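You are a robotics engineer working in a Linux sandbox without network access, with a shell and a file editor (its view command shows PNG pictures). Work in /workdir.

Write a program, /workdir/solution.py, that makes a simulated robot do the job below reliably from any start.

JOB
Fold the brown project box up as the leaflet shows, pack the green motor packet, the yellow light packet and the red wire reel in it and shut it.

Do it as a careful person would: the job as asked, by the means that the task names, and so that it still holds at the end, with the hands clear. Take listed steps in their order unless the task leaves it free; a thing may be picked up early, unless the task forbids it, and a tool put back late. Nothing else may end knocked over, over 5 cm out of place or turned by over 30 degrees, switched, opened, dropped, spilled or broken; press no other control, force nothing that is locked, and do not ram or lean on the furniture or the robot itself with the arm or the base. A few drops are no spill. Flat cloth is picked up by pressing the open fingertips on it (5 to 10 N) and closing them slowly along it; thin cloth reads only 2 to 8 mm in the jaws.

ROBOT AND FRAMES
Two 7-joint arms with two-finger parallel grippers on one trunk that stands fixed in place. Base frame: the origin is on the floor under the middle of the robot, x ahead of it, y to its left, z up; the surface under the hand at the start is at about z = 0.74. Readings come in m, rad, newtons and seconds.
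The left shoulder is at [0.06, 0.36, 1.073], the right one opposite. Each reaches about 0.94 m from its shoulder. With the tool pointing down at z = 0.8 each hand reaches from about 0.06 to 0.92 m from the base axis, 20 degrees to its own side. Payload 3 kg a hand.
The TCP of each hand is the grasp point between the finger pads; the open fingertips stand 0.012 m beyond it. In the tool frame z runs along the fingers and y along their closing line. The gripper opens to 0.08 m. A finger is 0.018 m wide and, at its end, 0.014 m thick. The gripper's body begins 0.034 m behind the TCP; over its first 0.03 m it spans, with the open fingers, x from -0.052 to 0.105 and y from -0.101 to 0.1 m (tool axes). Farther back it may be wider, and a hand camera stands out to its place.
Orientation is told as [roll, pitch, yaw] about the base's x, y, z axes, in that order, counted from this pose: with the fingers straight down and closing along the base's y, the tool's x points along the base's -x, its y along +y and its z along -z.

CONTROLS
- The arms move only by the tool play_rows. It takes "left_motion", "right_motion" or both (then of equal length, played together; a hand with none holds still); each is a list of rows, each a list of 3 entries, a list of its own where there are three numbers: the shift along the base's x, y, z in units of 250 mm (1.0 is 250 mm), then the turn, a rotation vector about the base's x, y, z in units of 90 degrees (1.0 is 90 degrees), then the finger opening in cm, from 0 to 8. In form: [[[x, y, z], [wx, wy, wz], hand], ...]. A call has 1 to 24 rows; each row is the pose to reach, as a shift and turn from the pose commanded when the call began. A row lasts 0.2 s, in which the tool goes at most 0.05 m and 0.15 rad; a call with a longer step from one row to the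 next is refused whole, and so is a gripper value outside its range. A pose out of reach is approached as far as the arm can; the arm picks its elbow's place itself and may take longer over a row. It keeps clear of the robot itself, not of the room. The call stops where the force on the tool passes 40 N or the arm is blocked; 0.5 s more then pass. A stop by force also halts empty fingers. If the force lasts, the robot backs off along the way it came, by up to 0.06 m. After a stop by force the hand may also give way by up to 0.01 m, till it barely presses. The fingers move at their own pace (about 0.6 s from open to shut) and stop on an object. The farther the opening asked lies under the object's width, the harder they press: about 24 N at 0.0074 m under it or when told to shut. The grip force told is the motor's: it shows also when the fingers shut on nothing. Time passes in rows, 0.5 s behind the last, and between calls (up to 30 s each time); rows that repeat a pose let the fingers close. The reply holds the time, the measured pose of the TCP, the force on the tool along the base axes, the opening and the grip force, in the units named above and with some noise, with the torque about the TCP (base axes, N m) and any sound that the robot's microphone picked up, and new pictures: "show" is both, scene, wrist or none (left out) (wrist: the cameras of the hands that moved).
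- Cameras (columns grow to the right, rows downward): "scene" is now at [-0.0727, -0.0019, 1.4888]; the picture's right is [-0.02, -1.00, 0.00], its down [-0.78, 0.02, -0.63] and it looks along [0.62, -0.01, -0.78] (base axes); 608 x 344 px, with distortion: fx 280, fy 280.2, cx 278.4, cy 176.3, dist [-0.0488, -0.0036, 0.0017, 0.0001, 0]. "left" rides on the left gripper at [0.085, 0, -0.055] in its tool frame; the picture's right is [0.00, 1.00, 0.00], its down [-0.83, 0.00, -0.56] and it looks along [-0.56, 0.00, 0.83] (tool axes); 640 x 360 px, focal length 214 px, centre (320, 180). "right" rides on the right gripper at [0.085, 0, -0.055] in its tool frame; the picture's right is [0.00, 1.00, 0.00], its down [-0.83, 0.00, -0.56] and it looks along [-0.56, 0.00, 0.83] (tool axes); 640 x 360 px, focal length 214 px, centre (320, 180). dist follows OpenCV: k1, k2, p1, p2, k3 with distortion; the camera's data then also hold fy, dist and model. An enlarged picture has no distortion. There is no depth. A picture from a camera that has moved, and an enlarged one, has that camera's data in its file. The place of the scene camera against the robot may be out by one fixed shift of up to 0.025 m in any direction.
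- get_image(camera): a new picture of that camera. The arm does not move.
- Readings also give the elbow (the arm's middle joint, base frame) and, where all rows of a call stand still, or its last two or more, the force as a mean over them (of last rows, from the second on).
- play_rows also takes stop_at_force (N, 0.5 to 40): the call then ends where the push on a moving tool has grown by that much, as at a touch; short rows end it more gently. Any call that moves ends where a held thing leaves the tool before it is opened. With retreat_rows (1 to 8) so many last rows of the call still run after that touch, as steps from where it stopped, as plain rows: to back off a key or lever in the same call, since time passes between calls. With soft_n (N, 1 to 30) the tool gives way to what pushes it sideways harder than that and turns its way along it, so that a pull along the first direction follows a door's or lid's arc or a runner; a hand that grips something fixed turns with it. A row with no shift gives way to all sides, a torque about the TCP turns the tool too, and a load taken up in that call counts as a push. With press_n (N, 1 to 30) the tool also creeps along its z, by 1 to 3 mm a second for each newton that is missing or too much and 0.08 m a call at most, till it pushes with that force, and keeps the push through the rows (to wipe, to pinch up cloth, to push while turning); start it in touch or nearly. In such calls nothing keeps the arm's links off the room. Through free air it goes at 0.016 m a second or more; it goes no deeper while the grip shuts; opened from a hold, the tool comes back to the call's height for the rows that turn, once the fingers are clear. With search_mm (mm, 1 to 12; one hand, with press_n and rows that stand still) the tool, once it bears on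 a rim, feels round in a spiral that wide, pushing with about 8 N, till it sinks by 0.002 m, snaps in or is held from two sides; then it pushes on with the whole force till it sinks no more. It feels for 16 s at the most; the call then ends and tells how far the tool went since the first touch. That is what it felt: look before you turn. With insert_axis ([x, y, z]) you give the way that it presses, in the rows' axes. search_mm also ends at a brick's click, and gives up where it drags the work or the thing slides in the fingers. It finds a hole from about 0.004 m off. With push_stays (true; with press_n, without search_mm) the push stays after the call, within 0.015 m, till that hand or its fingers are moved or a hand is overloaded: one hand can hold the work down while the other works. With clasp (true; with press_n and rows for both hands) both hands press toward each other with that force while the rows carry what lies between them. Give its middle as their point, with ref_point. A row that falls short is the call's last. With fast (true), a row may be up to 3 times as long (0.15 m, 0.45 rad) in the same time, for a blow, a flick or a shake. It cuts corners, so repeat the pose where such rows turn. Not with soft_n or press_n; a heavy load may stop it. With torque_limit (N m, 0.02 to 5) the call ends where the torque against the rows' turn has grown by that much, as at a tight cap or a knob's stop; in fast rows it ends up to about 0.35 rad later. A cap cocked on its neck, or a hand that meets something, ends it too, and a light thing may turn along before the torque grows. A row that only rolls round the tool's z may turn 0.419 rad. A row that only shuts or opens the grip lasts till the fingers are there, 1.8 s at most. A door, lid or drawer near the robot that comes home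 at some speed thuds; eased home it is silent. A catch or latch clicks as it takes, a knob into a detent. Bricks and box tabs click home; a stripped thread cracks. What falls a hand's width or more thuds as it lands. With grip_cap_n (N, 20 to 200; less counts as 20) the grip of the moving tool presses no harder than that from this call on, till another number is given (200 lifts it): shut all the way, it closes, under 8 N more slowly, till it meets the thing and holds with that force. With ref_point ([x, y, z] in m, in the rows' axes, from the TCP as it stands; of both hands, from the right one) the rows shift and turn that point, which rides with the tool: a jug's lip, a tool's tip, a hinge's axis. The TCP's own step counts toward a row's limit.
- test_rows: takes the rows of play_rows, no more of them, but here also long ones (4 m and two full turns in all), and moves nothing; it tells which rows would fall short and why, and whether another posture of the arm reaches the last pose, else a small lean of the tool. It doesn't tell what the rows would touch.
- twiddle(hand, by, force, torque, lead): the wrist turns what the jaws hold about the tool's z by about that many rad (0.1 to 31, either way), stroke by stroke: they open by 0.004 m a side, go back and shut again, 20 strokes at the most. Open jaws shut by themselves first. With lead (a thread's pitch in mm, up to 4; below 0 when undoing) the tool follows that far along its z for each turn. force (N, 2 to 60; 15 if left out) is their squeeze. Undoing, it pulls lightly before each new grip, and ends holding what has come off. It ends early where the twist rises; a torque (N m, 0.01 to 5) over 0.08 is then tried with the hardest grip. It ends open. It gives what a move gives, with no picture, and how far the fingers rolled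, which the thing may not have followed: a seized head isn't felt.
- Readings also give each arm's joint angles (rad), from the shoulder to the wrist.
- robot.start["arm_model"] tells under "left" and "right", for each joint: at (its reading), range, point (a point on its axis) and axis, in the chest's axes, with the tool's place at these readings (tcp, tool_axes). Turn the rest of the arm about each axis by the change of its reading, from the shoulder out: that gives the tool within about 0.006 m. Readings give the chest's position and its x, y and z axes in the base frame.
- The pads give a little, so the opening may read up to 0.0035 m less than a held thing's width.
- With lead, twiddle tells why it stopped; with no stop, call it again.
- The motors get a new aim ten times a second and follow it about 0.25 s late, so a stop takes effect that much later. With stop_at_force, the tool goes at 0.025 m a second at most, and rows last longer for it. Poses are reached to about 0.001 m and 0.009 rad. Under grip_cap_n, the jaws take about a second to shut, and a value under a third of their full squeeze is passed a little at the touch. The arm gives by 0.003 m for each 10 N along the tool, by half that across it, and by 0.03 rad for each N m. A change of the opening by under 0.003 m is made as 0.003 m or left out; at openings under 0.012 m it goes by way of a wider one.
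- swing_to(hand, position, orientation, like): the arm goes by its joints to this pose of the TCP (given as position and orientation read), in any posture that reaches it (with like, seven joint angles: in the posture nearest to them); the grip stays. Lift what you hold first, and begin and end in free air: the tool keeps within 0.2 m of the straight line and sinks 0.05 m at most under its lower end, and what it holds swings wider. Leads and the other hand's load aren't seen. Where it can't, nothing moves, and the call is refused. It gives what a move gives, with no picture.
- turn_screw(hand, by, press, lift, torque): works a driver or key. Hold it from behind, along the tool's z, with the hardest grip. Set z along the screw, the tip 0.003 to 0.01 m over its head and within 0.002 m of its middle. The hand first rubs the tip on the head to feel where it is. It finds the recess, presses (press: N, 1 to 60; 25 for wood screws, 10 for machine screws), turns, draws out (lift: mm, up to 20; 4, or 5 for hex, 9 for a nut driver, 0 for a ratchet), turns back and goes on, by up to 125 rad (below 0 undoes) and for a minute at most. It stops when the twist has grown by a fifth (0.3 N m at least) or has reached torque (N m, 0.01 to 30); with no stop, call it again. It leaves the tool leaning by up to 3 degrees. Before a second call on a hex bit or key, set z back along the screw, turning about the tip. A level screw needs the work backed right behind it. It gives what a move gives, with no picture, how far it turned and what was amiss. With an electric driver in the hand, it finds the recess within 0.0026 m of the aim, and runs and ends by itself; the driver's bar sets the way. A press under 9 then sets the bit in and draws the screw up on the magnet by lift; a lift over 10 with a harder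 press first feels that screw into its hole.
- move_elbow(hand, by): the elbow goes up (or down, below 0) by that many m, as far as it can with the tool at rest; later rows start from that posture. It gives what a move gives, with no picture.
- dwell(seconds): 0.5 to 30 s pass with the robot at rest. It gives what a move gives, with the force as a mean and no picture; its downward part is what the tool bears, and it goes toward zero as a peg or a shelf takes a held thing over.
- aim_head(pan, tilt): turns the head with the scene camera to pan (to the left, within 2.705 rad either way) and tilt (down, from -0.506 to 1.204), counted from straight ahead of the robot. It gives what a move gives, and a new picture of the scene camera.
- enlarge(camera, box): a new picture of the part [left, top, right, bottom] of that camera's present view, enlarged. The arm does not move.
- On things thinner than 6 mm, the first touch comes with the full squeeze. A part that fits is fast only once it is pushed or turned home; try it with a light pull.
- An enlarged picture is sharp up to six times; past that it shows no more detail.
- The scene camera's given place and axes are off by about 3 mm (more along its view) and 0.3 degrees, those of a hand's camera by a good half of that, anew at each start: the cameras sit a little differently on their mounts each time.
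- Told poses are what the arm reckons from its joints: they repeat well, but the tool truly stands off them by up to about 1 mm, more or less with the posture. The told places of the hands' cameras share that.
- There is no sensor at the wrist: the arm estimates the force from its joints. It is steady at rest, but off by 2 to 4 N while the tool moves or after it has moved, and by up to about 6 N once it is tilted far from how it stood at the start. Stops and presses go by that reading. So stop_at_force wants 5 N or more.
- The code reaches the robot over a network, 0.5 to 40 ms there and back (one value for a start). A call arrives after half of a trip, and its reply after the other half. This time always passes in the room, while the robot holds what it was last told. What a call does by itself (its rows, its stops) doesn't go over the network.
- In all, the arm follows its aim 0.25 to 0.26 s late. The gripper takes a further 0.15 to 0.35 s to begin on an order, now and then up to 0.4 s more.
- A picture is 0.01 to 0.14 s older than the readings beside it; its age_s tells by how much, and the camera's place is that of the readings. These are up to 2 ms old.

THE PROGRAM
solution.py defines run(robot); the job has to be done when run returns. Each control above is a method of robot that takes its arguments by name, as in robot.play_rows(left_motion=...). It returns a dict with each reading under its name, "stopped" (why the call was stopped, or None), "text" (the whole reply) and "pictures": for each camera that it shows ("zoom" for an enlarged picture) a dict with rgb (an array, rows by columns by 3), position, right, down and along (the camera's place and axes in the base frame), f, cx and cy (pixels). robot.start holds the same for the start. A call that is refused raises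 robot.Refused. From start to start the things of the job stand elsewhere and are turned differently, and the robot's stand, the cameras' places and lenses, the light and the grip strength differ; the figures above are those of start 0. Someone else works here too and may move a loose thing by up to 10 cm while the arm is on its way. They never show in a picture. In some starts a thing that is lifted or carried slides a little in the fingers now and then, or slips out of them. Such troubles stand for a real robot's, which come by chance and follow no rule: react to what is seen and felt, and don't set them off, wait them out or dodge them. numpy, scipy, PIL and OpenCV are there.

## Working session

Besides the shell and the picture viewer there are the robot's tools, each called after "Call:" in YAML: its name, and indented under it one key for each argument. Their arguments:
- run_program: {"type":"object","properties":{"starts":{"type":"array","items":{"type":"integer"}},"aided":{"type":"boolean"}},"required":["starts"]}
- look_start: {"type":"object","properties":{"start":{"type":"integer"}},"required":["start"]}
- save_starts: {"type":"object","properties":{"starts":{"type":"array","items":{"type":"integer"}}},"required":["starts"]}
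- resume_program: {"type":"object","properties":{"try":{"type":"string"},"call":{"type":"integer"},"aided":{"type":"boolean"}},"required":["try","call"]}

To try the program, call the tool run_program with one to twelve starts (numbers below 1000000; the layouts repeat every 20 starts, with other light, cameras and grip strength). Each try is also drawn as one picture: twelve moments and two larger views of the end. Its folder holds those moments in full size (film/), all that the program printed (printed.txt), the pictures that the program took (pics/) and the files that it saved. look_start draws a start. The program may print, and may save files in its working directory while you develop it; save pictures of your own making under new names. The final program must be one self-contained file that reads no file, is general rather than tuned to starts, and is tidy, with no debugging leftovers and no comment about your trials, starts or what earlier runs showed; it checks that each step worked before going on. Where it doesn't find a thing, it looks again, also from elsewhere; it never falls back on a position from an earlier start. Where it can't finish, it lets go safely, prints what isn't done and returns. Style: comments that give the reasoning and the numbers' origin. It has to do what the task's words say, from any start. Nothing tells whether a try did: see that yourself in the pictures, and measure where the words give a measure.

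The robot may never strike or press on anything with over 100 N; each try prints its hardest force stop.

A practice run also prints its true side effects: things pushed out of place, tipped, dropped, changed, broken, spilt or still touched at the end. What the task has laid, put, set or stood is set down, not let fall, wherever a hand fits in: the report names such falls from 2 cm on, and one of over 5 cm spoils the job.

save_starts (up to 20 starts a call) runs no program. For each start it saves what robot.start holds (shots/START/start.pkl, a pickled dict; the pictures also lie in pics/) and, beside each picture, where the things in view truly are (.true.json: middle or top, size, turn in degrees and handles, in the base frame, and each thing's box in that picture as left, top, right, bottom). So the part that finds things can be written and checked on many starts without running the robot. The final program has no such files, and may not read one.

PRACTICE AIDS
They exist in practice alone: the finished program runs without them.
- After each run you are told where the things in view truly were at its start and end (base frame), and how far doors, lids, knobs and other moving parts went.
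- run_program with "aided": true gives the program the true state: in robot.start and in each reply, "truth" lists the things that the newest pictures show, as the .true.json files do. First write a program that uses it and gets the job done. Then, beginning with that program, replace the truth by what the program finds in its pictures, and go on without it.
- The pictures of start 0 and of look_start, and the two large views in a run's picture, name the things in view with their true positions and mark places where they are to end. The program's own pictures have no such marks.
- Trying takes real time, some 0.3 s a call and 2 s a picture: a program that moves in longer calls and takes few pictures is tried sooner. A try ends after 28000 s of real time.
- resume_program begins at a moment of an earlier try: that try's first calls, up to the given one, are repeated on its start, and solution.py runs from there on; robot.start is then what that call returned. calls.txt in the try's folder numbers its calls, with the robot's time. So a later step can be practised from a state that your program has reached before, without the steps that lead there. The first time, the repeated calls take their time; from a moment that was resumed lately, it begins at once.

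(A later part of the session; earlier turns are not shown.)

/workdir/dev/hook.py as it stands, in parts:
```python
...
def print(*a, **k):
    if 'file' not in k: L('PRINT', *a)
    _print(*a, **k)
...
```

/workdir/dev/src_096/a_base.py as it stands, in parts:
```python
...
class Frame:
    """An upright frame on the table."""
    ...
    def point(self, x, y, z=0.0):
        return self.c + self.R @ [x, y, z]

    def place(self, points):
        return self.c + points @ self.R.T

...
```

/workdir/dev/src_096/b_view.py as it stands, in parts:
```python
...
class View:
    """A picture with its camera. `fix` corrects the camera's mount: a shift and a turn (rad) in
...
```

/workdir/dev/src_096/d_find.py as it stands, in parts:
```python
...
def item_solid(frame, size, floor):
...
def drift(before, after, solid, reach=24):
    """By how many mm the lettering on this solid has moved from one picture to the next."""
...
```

View /workdir/pics/m.png

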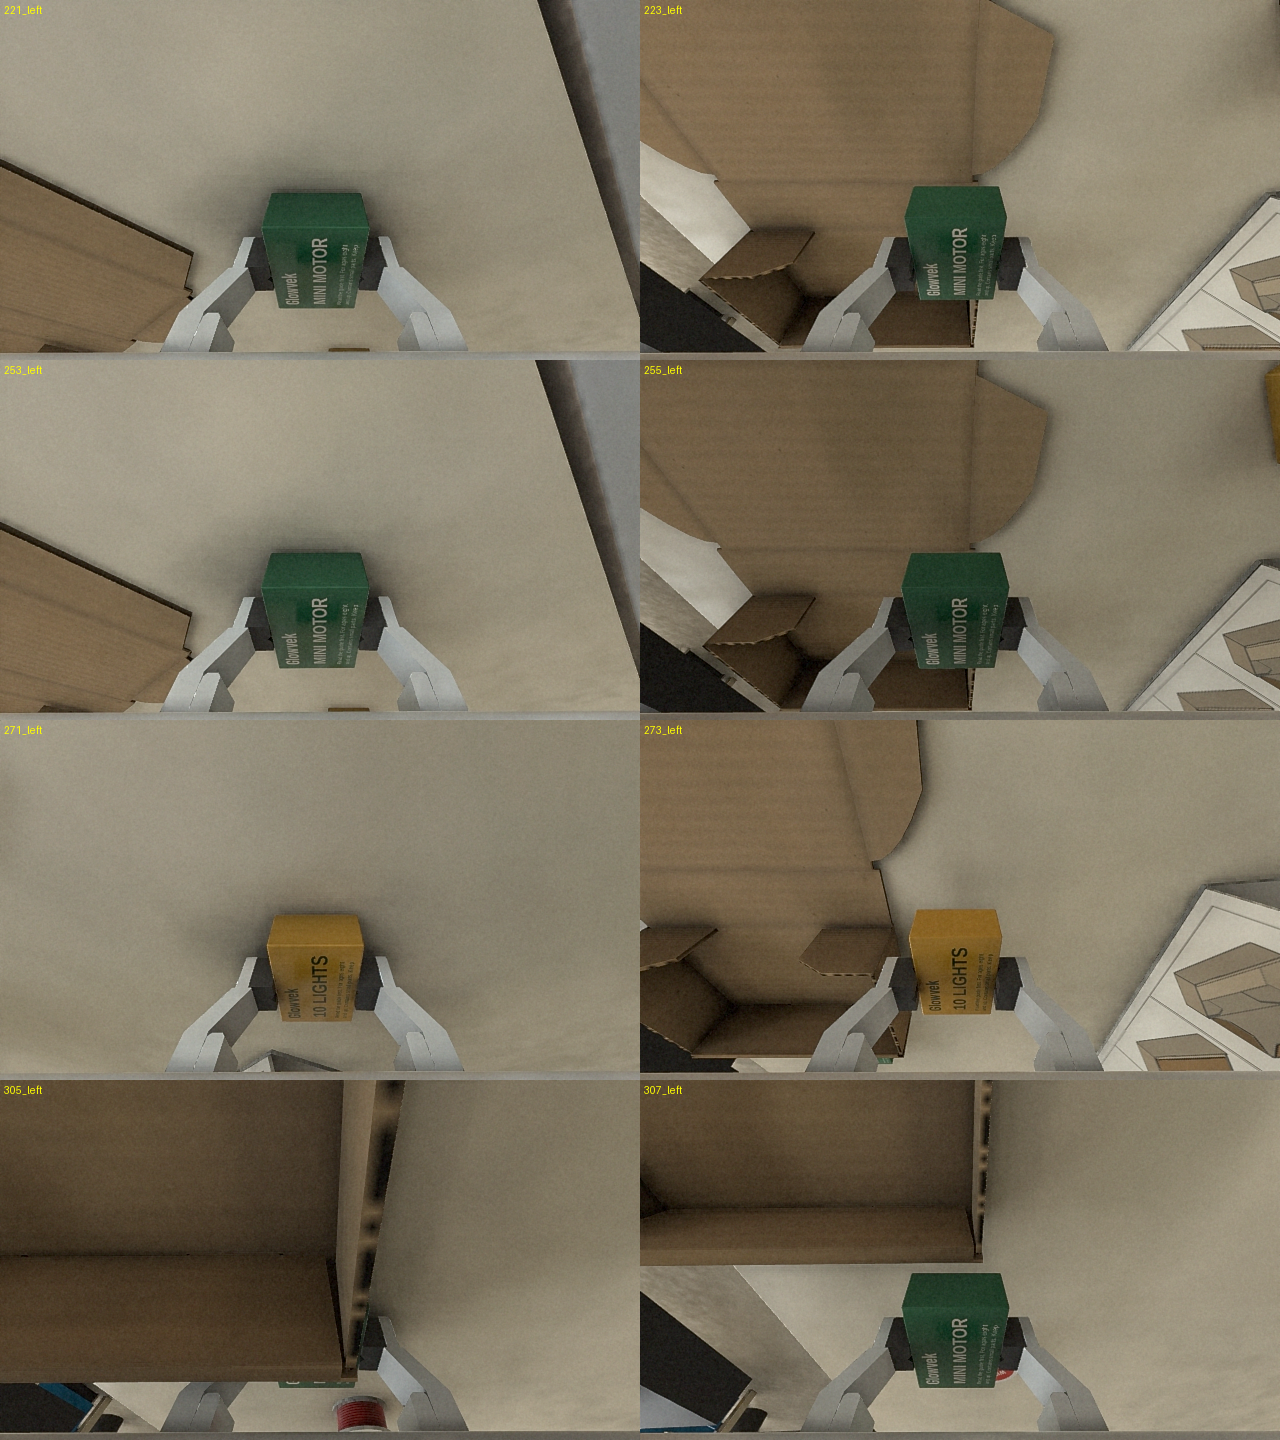

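```bash
cd /workdir; dev/m2 096_start2014 3 0.66 212 213 242 243 262 263 290 294 295; cp pics/m.png pics/m1.png; sed -n '175,260p' runs/096_start2016/calls.txt | awk '{printf "%s:%s:%s ", $1,$2,$4}'; echo; ls runs/096_start2016/pics | grep png | awk -F_ '$1>190' | tr '\n' ' '; ls runs/096_start2014/film; head -c 600 runs/096_start2014/pics/271_left.json
```

```text
175:334.2:play_rows 176:337.3:play_rows 177:339.8:play_rows 178:346.4:dwell 179:348.5:play_rows 180:351.2:play_rows 181:351.2:enlarge 182:353.4:play_rows 183:353.5:enlarge 184:353.6:enlarge 185:356.9:play_rows 186:360.4:play_rows 187:360.5:get_image 188:362.1:play_rows 189:363.6:play_rows 190:364.9:play_rows 191:365.7:play_rows 192:365.7:get_image 193:368.5:play_rows 194:368.5:get_image 195:370.7:play_rows 196:373.2:play_rows 197:374.4:play_rows 198:375.7:play_rows 199:379.1:play_rows 200:379.1:enlarge 201:379.2:enlarge 202:380.8:play_rows 203:383.5:play_rows 204:383.5:get_image 205:385.1:play_rows 206:386.7:play_rows 207:388.3:play_rows 208:389.0:play_rows 209:389.1:get_image 210:391.8:play_rows 211:391.9:get_image 212:394.0:play_rows 213:395.0:play_rows 214:398.5:play_rows 215:401.5:play_rows 216:402.9:play_rows 217:404.2:play_rows 218:406.9:play_rows 219:409.1:play_rows 220:412.2:play_rows 221:414.4:play_rows 222:415.4:swing_to 223:416.5:swing_to 224:417.5:swing_to 225:418.5:swing_to 226:420.6:play_rows 227:420.6:get_image 228:420.7:get_image 229:420.8:get_image 230:420.8:get_image 231:421.1:enlarge 232:421.2:enlarge 233:421.4:enlarge 234:421.5:enlarge 235:421.6:enlarge 236:423.2:play_rows 237:426.0:play_rows 238:426.0:get_image 239:427.6:play_rows 240:429.1:play_rows 241:430.3:play_rows 242:431.0:play_rows 243:431.1:get_image 244:433.8:play_rows 245:433.8:get_image 246:436.6:play_rows 247:439.1:play_rows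 248:440.3:play_rows 249:441.8:play_rows 250:445.7:play_rows 251:448.5:play_rows 252:449.2:swing_to 253:450.9:swing_to 254:451.8:swing_to 255:452.6:swing_to 256:455.3:play_rows 257:455.4:enlarge 258:457.6:play_rows 259:457.6:enlarge 260:457.7:enlarge 
192_zoom.png 194_zoom.png 209_zoom.png 217_zoom.png 219_zoom.png 220_zoom.png 223_left.png 229_left.png 231_left.png 237_zoom.png 238_zoom.png 241_left.png 247_left.png 249_left.png 266_scene.png 267_left.png 268_right.png 269_scene.png 270_zoom.png 271_zoom.png 272_zoom.png 273_zoom.png 274_zoom.png 277_left.png 282_left.png 284_left.png 297_zoom.png 299_zoom.png 300_zoom.png 301_zoom.png 302_zoom.png 304_zoom.png 306_zoom.png 318_zoom.png 342_zoom.png 355_zoom.png 363_zoom.png 379_zoom.png 382_zoom.png 383_zoom.png 384_zoom.png 387_right.png 389_right.png 394_right.png 396_right.png 397_zoom.png 403_zoom.png 404_zoom.png 406_zoom.png 407_zoom.png 408_zoom.png 412_right.png 419_scene.png 420_left.png 421_right.png 422_scene.png 423_zoom.png 424_zoom.png 426_zoom.png 427_zoom.png 428_zoom.png 431_right.png 438_scene.png 439_left.png 440_right.png 441_scene.png 442_zoom.png 443_zoom.png 445_zoom.png 446_zoom.png 447_zoom.png 450_right.png 457_scene.png 458_left.png 459_right.png 460_scene.png 461_zoom.png 462_zoom.png 464_zoom.png 465_zoom.png 466_zoom.png 469_right.png 476_scene.png 477_left.png 478_right.png 479_scene.png 480_zoom.png 481_zoom.png 483_zoom.png 484_zoom.png 485_zoom.png 488_right.png 00_0s.png
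01_31s.png
02_54s.png
03_91s.png
04_134s.png
05_174s.png
06_242s.png
07_305s.png
08_399s.png
09_483s.png
10_521s.png
11_559s.png
{"position": [0.7172, 0.2001, 0.8106], "right": [0.7091, 0.7052, 0.0001], "down": [0.583, -0.5864, 0.5623], "along": [0.3966, -0.3986, -0.8269], "f": 213.7, "cx": 320.0, "cy": 180.0, "age_s": 0.043}
```

View /workdir/pics/m1.png

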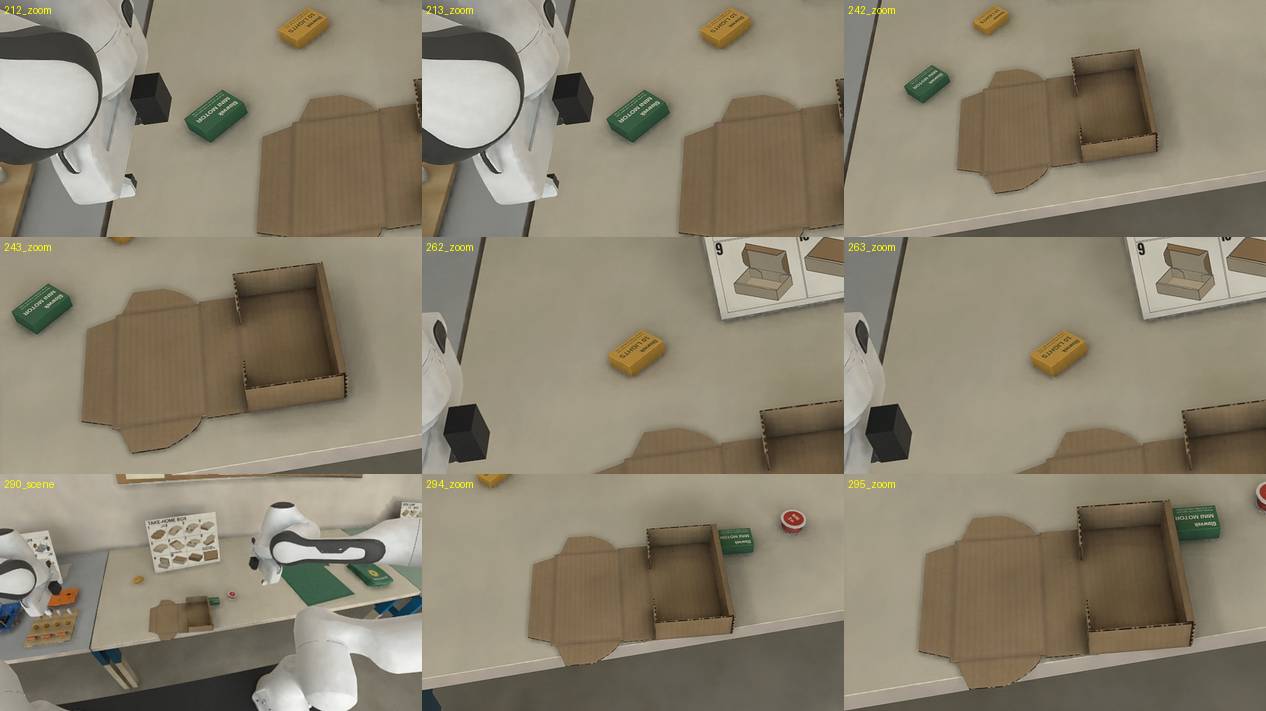

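```bash
cd /workdir; cat > dev/s3.py <<'EOF'
import sys, glob, json, os
sys.path.insert(0,'/workdir'); import importlib.util
src=''.join(open(f).read() for f in sorted(glob.glob('/workdir/src/?_*.py'))); exec(src)
from PIL import Image
def load(f):
    j=json.load(open(f[:-4]+'.json')); j['rgb']=np.array(Image.open(f).convert('RGB')); return View(j,np.zeros(6),np.zeros(2))
for run in sorted(glob.glob('/workdir/runs/%s*'%sys.argv[1])):
    fs=sorted(glob.glob(run+'/pics/*_left.png')+glob.glob(run+'/pics/*_right.png')); out=[]
    for a,b in zip(fs,fs[1:]):
        if a[-8:]!=b[-8:]: continue
        A,B=load(a),load(b)
        if not (A.place[2]<818 and 850<B.place[2]<868 and int(os.path.basename(b)[:3])-int(os.path.basename(a)[:3])<=4): continue
        # tool axes from the camera
        r,d,al=A.axes; z=-0.56*d+0.83*al; x=-0.83*d-0.56*al; tcp_=A.place-85*x+55*z
        solid=item_solid(Frame(*tcp_[:2],np.degrees(np.arctan2(x[1],x[0]))),(42,42,20),0) 
        solid2=item_solid(Frame(*tcp_[:2],np.degrees(np.arctan2(x[1],x[0]))),(55,36,18),0)
        out.append('%s%s %.1f/%.1f'%(os.path.basename(a)[:3],a[-9:-4].strip('_')[0],drift(A,B,solid),drift(A,B,solid2)))
    print(run[-4:],' | '.join(out))
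EOF
python3 dev/s3.py 096; python3 dev/s3.py 093; python3 dev/s3.py 087;  python3 dev/s3.py 084; dev/m2 096_start2016 2 0.8 247 249 266 271 282 284 297 408
```

```text
2001 211l 0.0/0.0 | 232l 0.0/0.0 | 333r 0.0/0.0 | 356r 0.0/0.0 | 379r 0.0/0.0
2006 231l 0.0/0.0 | 249l 0.0/0.0 | 347r 0.0/0.0 | 369r 0.0/0.0 | 392r 0.0/0.0
2007 219l 0.0/0.0 | 238l 2.3/2.3 | 334r 0.0/0.0 | 356r 0.0/0.0 | 379r 0.0/0.0
2008 218l 0.0/0.0 | 237l 0.0/0.0 | 333r 0.0/0.0 | 355r 0.0/0.0 | 378r 0.0/0.0
2009 213l 0.0/0.0 | 231l 0.0/0.0 | 332r 0.0/0.0 | 355r 0.0/0.0 | 377r 0.0/0.0
2012 265l 0.0/0.0 | 286l 0.0/0.0 | 386r 0.0/0.0 | 409r 0.0/0.0 | 432r 0.0/0.0
2013 233l 0.0/0.0 | 252l 0.0/0.0 | 347r 0.0/0.0 | 369r 0.0/0.0 | 392r 0.0/0.0
2014 221l 4.6/4.6 | 253l 0.0/0.0 | 271l 3.7/3.7 | 305l 12.1/14.4 | 337l 11.7/6.9 | 369l 15.2/12.8
2015 228l 0.0/0.0 | 249l 0.0/0.0 | 346r 0.0/0.0 | 369r 0.0/0.0 | 392r 0.0/0.0
2016 229l 0.0/0.0 | 247l 0.0/0.0 | 282l 0.0/0.0 | 394r 0.0/0.0
2017 222l 0.0/0.0 | 243l 0.0/0.0 | 339r 0.0/0.0 | 362r 0.0/0.0 | 385r 0.0/0.0
2018 221l 0.0/0.0 | 239l 0.0/0.0 | 345r 0.0/0.0 | 367r 0.0/0.0 | 394r 0.0/0.0
1020 221l 0.0/0.0 | 239l 0.0/0.0 | 334r 0.0/0.0 | 357r 0.0/0.0 | 404r 0.0/0.0
1021 225l 0.0/0.0 | 243l 0.0/0.0 | 340r 0.0/0.0 | 363r 0.0/0.0 | 390r 0.0/0.0
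1022 203l 0.0/0.0 | 227l 0.0/0.0 | 330r 0.0/0.0 | 353r 0.0/0.0 | 375r 0.0/0.0
1023 206l 0.0/0.0 | 225l 0.0/0.0 | 323r 0.0/0.0 | 345r 0.0/0.0 | 368r 0.0/0.0
1024 208l 0.0/0.0 | 226l 0.0/0.0 | 322r 0.0/0.0 | 345r 0.0/0.0 | 368r 0.0/0.0
1025 245l 0.0/0.0 | 266l 0.0/0.0 | 362r 0.0/0.0 | 385r 0.0/0.0 | 407r 0.0/0.0
1026 238l 0.0/0.0 | 256l 0.0/0.0 | 353r 0.0/0.0 | 376r 0.0/0.0 | 399r 0.0/0.0
1027 257l 0.0/0.0 | 275l 0.0/0.0 | 376r 0.0/0.0 | 399r 0.0/0.0 | 422r 0.0/0.0
1030 247l 0.0/0.0 | 271l 0.0/0.0 | 381r 0.0/0.0 | 403r 0.0/0.0 | 426r 0.0/0.0
1031 206l 0.0/0.0 | 235l 0.0/0.0 | 334r 0.0/0.0 | 356r 0.0/0.0 | 379r 0.0/0.0
1035 264l 0.0/0.0 | 285l 0.0/0.0 | 415r 0.0/0.0 | 438r 0.0/0.0 | 461r 0.0/0.0
1039 240l 0.0/0.0 | 267l 0.0/0.0 | 368r 0.0/0.0 | 391r 0.0/0.0 | 413r 0.0/0.0
1002 198l 0.0/0.0 | 223l 0.0/0.0 | 338r 0.0/0.0 | 361r 0.0/0.0 | 384r 0.0/0.0
1003 214l 0.0/0.0 | 232l 0.0/0.0 | 330r 0.0/0.0 | 352r 0.0/0.0 | 375r 0.0/0.0
1029 237l 0.0/0.0 | 255l 0.0/0.0 | 350r 0.0/0.0 | 373r 0.0/0.0 | 395r 0.0/0.0
rt11 
rt12 256l 0.0/0.0 | 278l 0.0/0.0 | 429r 0.0/0.0 | 451r 0.0/0.0 | 474r 0.0/0.0
rt16 221l 0.0/0.0 | 239l 0.0/0.0 | 336r 0.0/0.0 | 358r 0.0/0.0 | 381r 0.0/0.0
rt17 218l 0.0/0.0 | 239l 0.0/0.0 | 336r 0.0/0.0 | 359r 0.0/0.0 | 382r 0.0/0.0
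rt18 217l 0.0/0.0 | 235l 0.0/0.0 | 341r 0.0/0.0 | 365r 0.0/0.0 | 392r 0.0/0.0
rt11 196l 0.0/0.0 | 223l 0.0/0.0
rt12 343l 0.0/0.0 | 364l 0.0/0.0 | 464r 0.0/0.0 | 487r 0.0/0.0 | 509r 0.0/0.0
rt13 218l 0.0/0.0 | 236l 0.0/0.0 | 334r 0.0/0.0 | 356r 0.0/0.0 | 379r 0.0/0.0
rt14 213l 0.0/0.0 | 232l 5.0/5.1 | 256l 0.0/0.0 | 363r 0.0/0.0 | 388r 0.0/0.0 | 415r 0.0/0.0
art8 190l 0.0/0.0 | 215l 0.0/0.0 | 317r 0.0/0.0 | 339r 0.0/0.0 | 362r 0.0/0.0
art9 206l 0.0/0.0 | 225l 0.0/0.0 | 322r 0.0/0.0 | 345r 0.0/0.0 | 368r 0.0/0.0
```

View /workdir/pics/m.png

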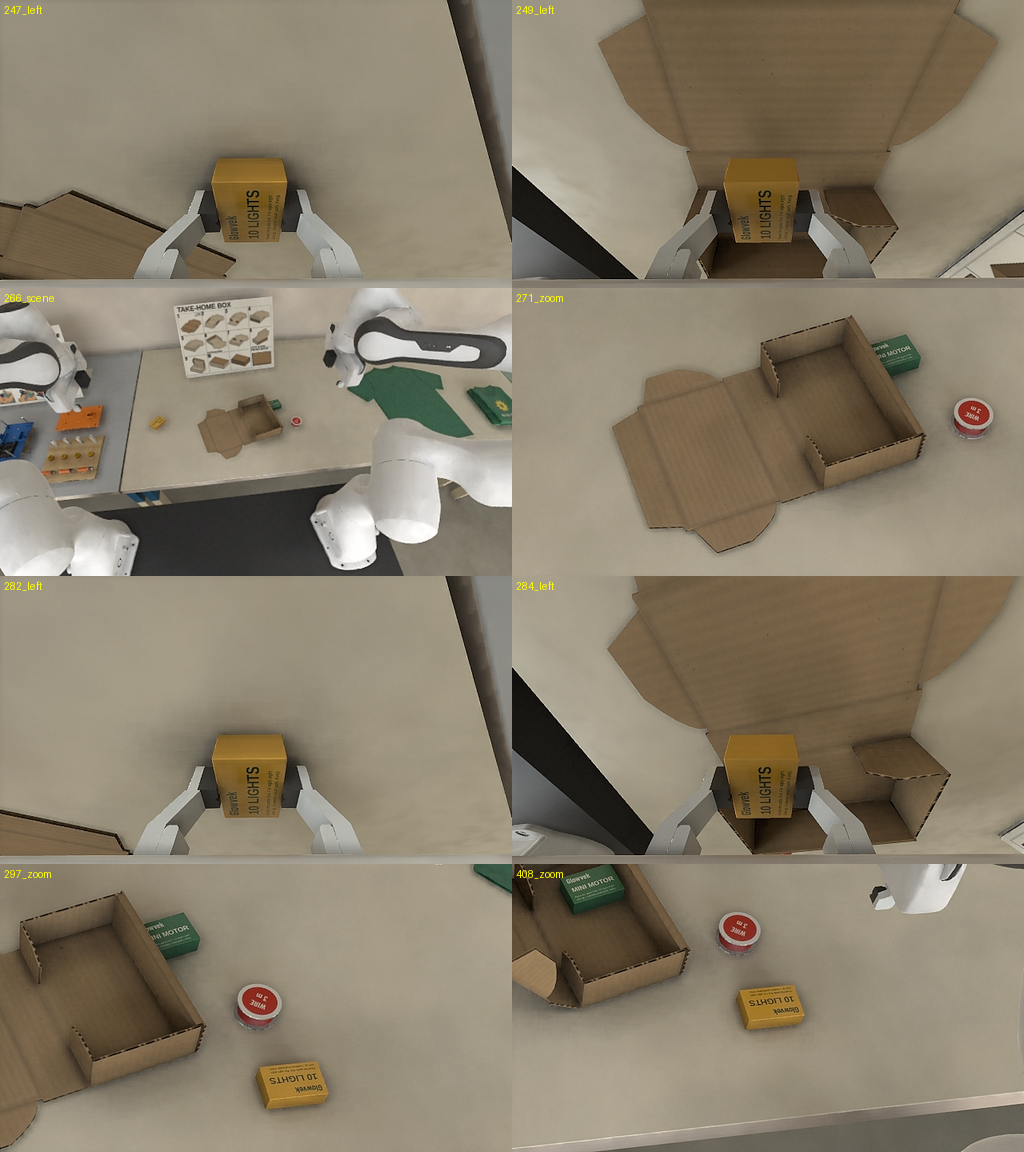

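```bash
cd /workdir; sed -n '350,470p' runs/096_start2007/calls.txt | awk '{printf "%s:%s:%s ", $1,$2,substr($4,1,4)}'; echo; ls runs/096_start2007/pics | grep png | awk -F_ '$1>200' | tr '\n' ' '
```

```text
350:654.2:enla 351:656.9:play 352:656.9:enla 353:660.9:play 354:665.8:play 355:671.4:dwel 356:673.1:play 357:674.2:play 358:674.2:enla 359:675.3:play 360:680.6:play 361:681.4:play 362:682.9:play 363:684.1:play 364:690.6:dwel 365:691.9:play 366:695.9:play 367:698.0:play 368:698.9:swin 369:699.8:swin 370:700.8:swin 371:701.5:swin 372:703.7:play 373:703.7:enla 374:706.4:play 375:708.5:play 376:711.1:play 377:711.1:get_ 378:711.1:get_ 379:711.2:get_ 380:711.3:get_ 381:712.1:enla 382:712.2:enla 383:716.3:play 384:716.3:enla 385:719.0:play 386:719.0:enla 387:721.2:play 388:722.8:move 389:724.9:play 390:730.3:play 391:731.2:play 392:736.4:play 393:747.9:dwel 394:753.2:play 395:755.6:play 396:757.7:play 397:759.9:play 398:760.9:swin 399:761.8:swin 400:762.7:swin 401:763.8:swin 402:765.9:play 403:766.0:enla 404:769.7:play 405:772.7:play 406:777.8:play 407:789.4:dwel 408:794.7:play 409:797.6:play 410:797.6:enla 411:800.5:play 412:802.1:play 413:803.6:play 414:803.6:enla 415:806.3:play 416:806.3:enla 417:810.3:play 418:815.3:play 419:818.2:play 420:820.5:play 421:825.0:play 422:825.0:get_ 423:825.1:get_ 424:825.1:get_ 425:825.2:get_ 426:826.0:enla 427:826.2:enla 428:830.0:play 429:830.1:enla 430:832.7:play 431:832.8:enla 432:835.2:play 433:836.5:move 434:838.7:play 435:844.0:play 436:844.9:play 437:850.1:play 438:861.6:dwel 439:866.9:play 440:870.0:play 441:872.2:play 442:874.9:play 443:875.9:swin 444:876.9:swin 445:877.8:swin 446:878.9:swin 447:881.7:play 448:881.7:enla 449:884.9:play 450:886.4:play 451:886.5:enla 452:889.1:play 453:891.2:play 454:893.6:play 455:896.7:play 456:896.7:get_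 457:896.8:get_ 458:896.9:get_ 459:896.9:get_ 460:897.8:enla 461:897.9:enla 462:901.8:play 463:901.8:enla 464:904.5:play 465:904.5:enla 466:907.4:play 467:908.8:move 468:911.0:play 469:916.3:play 470:917.2:play 
204_zoom.png 207_zoom.png 209_zoom.png 210_zoom.png 211_zoom.png 214_left.png 219_left.png 222_left.png 228_zoom.png 229_zoom.png 232_left.png 238_left.png 240_left.png 246_zoom.png 248_zoom.png 249_zoom.png 250_zoom.png 251_zoom.png 253_zoom.png 256_zoom.png 267_zoom.png 291_zoom.png 305_zoom.png 320_zoom.png 323_zoom.png 324_zoom.png 325_zoom.png 328_right.png 334_right.png 336_right.png 337_zoom.png 343_zoom.png 344_zoom.png 346_zoom.png 347_zoom.png 348_zoom.png 351_right.png 356_right.png 358_right.png 359_zoom.png 366_zoom.png 367_zoom.png 369_zoom.png 370_zoom.png 371_zoom.png 374_right.png 379_right.png 381_right.png 382_zoom.png 388_zoom.png 389_zoom.png 390_zoom.png 391_zoom.png 392_zoom.png 396_zoom.png 398_zoom.png 404_zoom.png 420_zoom.png 424_scene.png 425_left.png 426_right.png 427_scene.png 428_zoom.png 429_zoom.png 431_zoom.png 433_zoom.png 451_zoom.png 459_zoom.png 463_zoom.png 465_zoom.png 471_scene.png 472_left.png 473_right.png 474_scene.png 475_zoom.png 476_zoom.png 478_zoom.png 480_zoom.png 498_zoom.png 501_zoom.png 506_scene.png 507_left.png 508_right.png 509_scene.png 510_zoom.png 511_zoom.png 513_zoom.png 515_zoom.png 533_zoom.png 536_zoom.png 547_scene.png 548_left.png 549_right.png 550_scene.png 551_zoom.png 552_zoom.png 554_zoom.png 556_zoom.png 574_zoom.png 577_zoom.png 
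```

```bash
cd /workdir; dev/m2 096_start2007 3 0.75 240 246 392 398 404 420 429 459 476 498 501 511
```

```text
(no output)
```

View /workdir/pics/m.png

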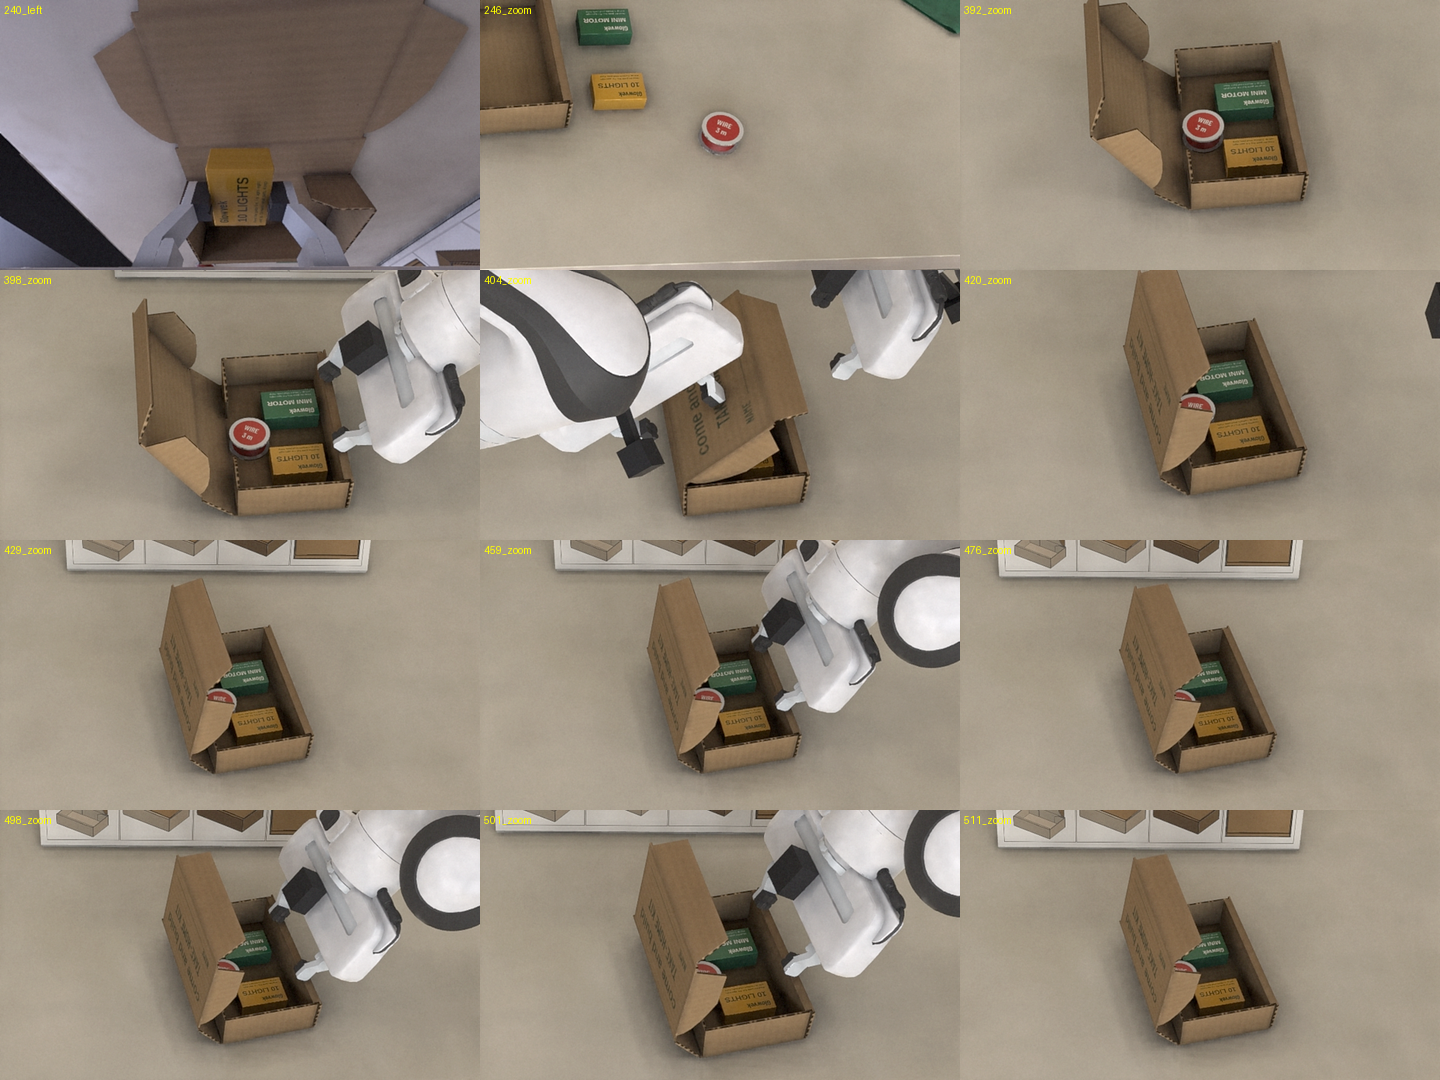

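```bash
cd /workdir; dev/build v=2
```

```text
1675 lines
```

Call:
run_program:
  starts: [2007,2016]
  aided: true

```text
start 2007: the program ran to its end; ended at 717 s after 368 calls; force stops 0; side effects: none; picture: runs/097_start2007/film.png
truly, at the start (base frame, m): brown project box middle [0.42, 0.014, 0.741], turned -104.0 degrees; green motor packet middle [0.549, 0.368, 0.75], turned -177.0 degrees; brown project box inside top [0.422, 0.013, 0.743], turned -104.0 degrees; yellow light packet middle [0.502, 0.241, 0.749], turned 142.0 degrees; red wire reel middle [0.34, -0.208, 0.75], turned -74.0 degrees; brown project box right lid wing middle [0.545, -0.121, 0.741], turned to 0.0 degrees (shut 90.0, open 0.0); brown project box right back ear middle [0.468, -0.113, 0.741], turned to 0.0 degrees (shut 90.0, open 0.0); brown project box lid middle [0.567, -0.024, 0.741], turned to -0.0 degrees (shut 90.0, open 0.0); brown project box lid flap middle [0.633, -0.041, 0.741], turned to 0.0 degrees (shut 90.0, open 0.0); brown project box left side middle [0.448, 0.121, 0.741], turned to 0.0 degrees (shut 90.0, open 0.0); brown project box back wall middle [0.496, -0.006, 0.741], turned to -0.0 degrees (shut 90.0, open 0.0); brown project box left back ear middle [0.523, 0.101, 0.741], turned to 0.0 degrees (shut 90.0, open 0.0); brown project box left front ear middle [0.37, 0.141, 0.741], turned to -0.0 degrees (shut 90.0, open 0.0); brown project box right side middle [0.393, -0.094, 0.741], turned to 0.0 degrees (shut 90.0, open 0.0); brown project box left lid wing middle [0.594, 0.072, 0.741], turned to 0.0 degrees (shut 90.0, open 0.0); box leaflet middle [0.881, -0.079, 0.873], turned -92.0 degrees
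truly, at the end (base frame, m): brown project box middle [0.519, -0.056, 0.741], turned 3.0 degrees; green motor packet middle [0.556, -0.067, 0.753], turned 93.0 degrees; yellow light packet middle [0.482, -0.07, 0.752], turned 93.0 degrees; red wire reel middle [0.517, -0.022, 0.753], turned -116.0 degrees; deck spacer middle [0.486, 0.57, 0.766], turned 90.0 degrees; brass thumb nut middle [0.426, 0.57, 0.754], turned 90.0 degrees; rover battery middle [0.366, 0.577, 0.755], turned -90.0 degrees; deck spacer middle [0.486, 0.62, 0.766], turned 90.0 degrees; brass thumb nut middle [0.426, 0.62, 0.754], turned 90.0 degrees; rover parts board middle [0.421, 0.645, 0.752], turned -90.0 degrees; rover battery middle [0.366, 0.645, 0.755], turned -90.0 degrees; brown project box wall top middle [0.521, -0.11, 0.784], turned to 91.9 degrees (shut 90.0, open 0.0); brown project box left front ear middle [0.46, -0.112, 0.763], turned to 89.6 degrees (shut 90.0, open 0.0); brown project box front wall middle [0.522, -0.113, 0.763], turned to 89.3 degrees (shut 90.0, open 0.0); rover deck middle [0.606, 0.656, 0.763], turned 0.0 degrees; brown project box inner wall middle [0.521, -0.106, 0.763], turned to 87.2 degrees (shut 90.0, open 0.0)
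truly, parts that move: brown project box right lid wing turns from 90 (shut) to 0 (open) degrees: 0 at the start, -0.2 to 161.5 on the way, 95.8 at the end; brown project box right back ear turns from 90 (shut) to 0 (open) degrees: 0 at the start, -32 to 157.4 on the way, 89.4 at the end; brown project box lid turns from 90 (shut) to 0 (open) degrees: -0 at the start, -0.1 to 93.1 on the way, 93 at the end; brown project box lid flap turns from 90 (shut) to 0 (open) degrees: 0 at the start, 0 to 97.5 on the way, 86.4 at the end; brown project box left side turns from 90 (shut) to 0 (open) degrees: 0 at the start, -0.4 to 148.1 on the way, 90.5 at the end; brown project box back wall turns from 90 (shut) to 0 (open) degrees: -0 at the start, -0.1 to 90.7 on the way, 86.4 at the end; brown project box left back ear turns from 90 (shut) to 0 (open) degrees: 0 at the start, -27.8 to 156.7 on the way, 89.3 at the end; brown project box left front ear turns from 90 (shut) to 0 (open) degrees: -0 at the start, -27.8 to 155.4 on the way, 89.6 at the end

start 2016: the program ran to its end; ended at 755 s after 388 calls; force stops 0; side effects: none; picture: runs/097_start2016/film.png
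truly, at the start (base frame, m): brown project box middle [0.428, -0.052, 0.741], turned -81.0 degrees; green motor packet middle [0.332, 0.134, 0.75], turned -93.0 degrees; brown project box inside top [0.43, -0.051, 0.743], turned -81.0 degrees; yellow light packet middle [0.48, 0.144, 0.749], turned 69.0 degrees; red wire reel middle [0.433, -0.294, 0.75], turned 100.0 degrees; brown project box left lid wing middle [0.564, 0.071, 0.741], turned to 0.0 degrees (shut 90.0, open 0.0); brown project box left back ear middle [0.487, 0.07, 0.741], turned to 0.0 degrees (shut 90.0, open 0.0); brown project box lid flap middle [0.645, -0.017, 0.741], turned to 0.0 degrees (shut 90.0, open 0.0); brown project box lid middle [0.577, -0.028, 0.741], turned to -0.0 degrees (shut 90.0, open 0.0); brown project box back wall middle [0.505, -0.039, 0.741], turned to -0.0 degrees (shut 90.0, open 0.0); brown project box left side middle [0.41, 0.058, 0.741], turned to 0.0 degrees (shut 90.0, open 0.0); brown project box right back ear middle [0.522, -0.148, 0.741], turned to 0.0 degrees (shut 90.0, open 0.0); brown project box right side middle [0.445, -0.161, 0.741], turned to 0.0 degrees (shut 90.0, open 0.0); brown project box right lid wing middle [0.595, -0.126, 0.741], turned to 0.0 degrees (shut 90.0, open 0.0); box leaflet middle [0.854, -0.086, 0.873], turned -86.0 degrees; brown project box right front ear middle [0.366, -0.173, 0.741], turned to -0.0 degrees (shut 90.0, open 0.0)
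truly, at the end (base frame, m): brown project box middle [0.489, -0.087, 0.741], turned 2.0 degrees; yellow light packet middle [0.453, -0.101, 0.752], turned 92.0 degrees; deck spacer middle [0.436, 0.47, 0.766], turned 90.0 degrees; deck spacer middle [0.436, 0.52, 0.766], turned 90.0 degrees; brass thumb nut middle [0.376, 0.47, 0.754], turned 90.0 degrees; brass thumb nut middle [0.376, 0.52, 0.754], turned 90.0 degrees; rover battery middle [0.316, 0.477, 0.755], turned -90.0 degrees; rover parts board middle [0.371, 0.545, 0.752], turned -90.0 degrees; rover deck middle [0.556, 0.556, 0.763], turned 0.0 degrees; rover battery middle [0.316, 0.545, 0.755], turned -90.0 degrees; deck rest middle [0.556, 0.555, 0.748], turned -90.0 degrees; brown project box wall top middle [0.49, -0.141, 0.784], turned to 94.0 degrees (shut 90.0, open 0.0); brown project box front wall middle [0.49, -0.144, 0.763], turned to 89.3 degrees (shut 90.0, open 0.0); brown project box left front ear middle [0.429, -0.142, 0.762], turned to 89.6 degrees (shut 90.0, open 0.0); brown project box inner wall middle [0.49, -0.137, 0.763], turned to 85.0 degrees (shut 90.0, open 0.0); brown project box lid flap middle [0.49, -0.133, 0.767], turned to 86.3 degrees (shut 90.0, open 0.0)
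truly, parts that move: brown project box left lid wing turns from 90 (shut) to 0 (open) degrees: 0 at the start, -0.2 to 161.8 on the way, 92.7 at the end; brown project box left back ear turns from 90 (shut) to 0 (open) degrees: 0 at the start, -32.1 to 154.1 on the way, 89.4 at the end; brown project box lid flap turns from 90 (shut) to 0 (open) degrees: 0 at the start, 0 to 94.5 on the way, 86.3 at the end; brown project box lid turns from 90 (shut) to 0 (open) degrees: -0 at the start, -0.1 to 93.2 on the way, 93.1 at the end; brown project box back wall turns from 90 (shut) to 0 (open) degrees: -0 at the start, -0.4 to 90.6 on the way, 86.5 at the end; brown project box left side turns from 90 (shut) to 0 (open) degrees: 0 at the start, 0 to 149.3 on the way, 91.5 at the end; brown project box right back ear turns from 90 (shut) to 0 (open) degrees: 0 at the start, -31.5 to 156.1 on the way, 89.4 at the end; brown project box right side turns from 90 (shut) to 0 (open) degrees: 0 at the start, 0 to 149.2 on the way, 91.5 at the end
```

```bash
cd /workdir; ls runs/096_start2008/pics | grep png | tail -12 | tr '\n' ' '; python3 - <<'EOF'
from PIL import Image
import glob
a=[f'/workdir/runs/096_start2007/pics/{n}_zoom.png' for n in ('320','398','404')]
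g=sorted(glob.glob('/workdir/runs/096_start2008/pics/*_zoom.png'))
print(g[-6:])
b=[[f for f in g if 310<int(f[-12:-9])<322][-1], g[-4], g[-3]]
ims=[Image.open(f).convert('RGB') for f in a+b]; print([i.size for i in ims])
W,H=700,396
o=Image.new('RGB',(2*W,3*H))
for k,m in enumerate(ims): o.paste(m.resize((W,H),Image.LANCZOS).point(lambda v:int(255*(v/255)**0.8)),(k//3*W,k%3*H))
o.save('/workdir/pics/m.png')
EOF
sed -n '335,352p' runs/096_start2007/calls.txt | tr '\n' ';'
```

```text
380_right.png 381_zoom.png 387_zoom.png 388_zoom.png 389_zoom.png 390_zoom.png 391_zoom.png 394_zoom.png 397_zoom.png 403_zoom.png 419_zoom.png 425_zoom.png ['/workdir/runs/096_start2008/pics/391_zoom.png', '/workdir/runs/096_start2008/pics/394_zoom.png', '/workdir/runs/096_start2008/pics/397_zoom.png', '/workdir/runs/096_start2008/pics/403_zoom.png', '/workdir/runs/096_start2008/pics/419_zoom.png', '/workdir/runs/096_start2008/pics/425_zoom.png']
[(608, 346), (608, 346), (608, 346), (608, 346), (608, 346), (608, 346)]
335 638.4 s play_rows;336 638.5 s get_image;337 638.5 s enlarge;338 640.8 s play_rows;339 643.3 s play_rows;340 644.7 s play_rows;341 646.1 s play_rows;342 648.8 s play_rows;343 648.8 s enlarge;344 649.0 s enlarge;345 649.1 s enlarge;346 649.1 s enlarge;347 649.2 s enlarge;348 651.4 s play_rows;349 654.1 s play_rows;350 654.2 s enlarge;351 656.9 s play_rows;352 656.9 s enlarge;
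```

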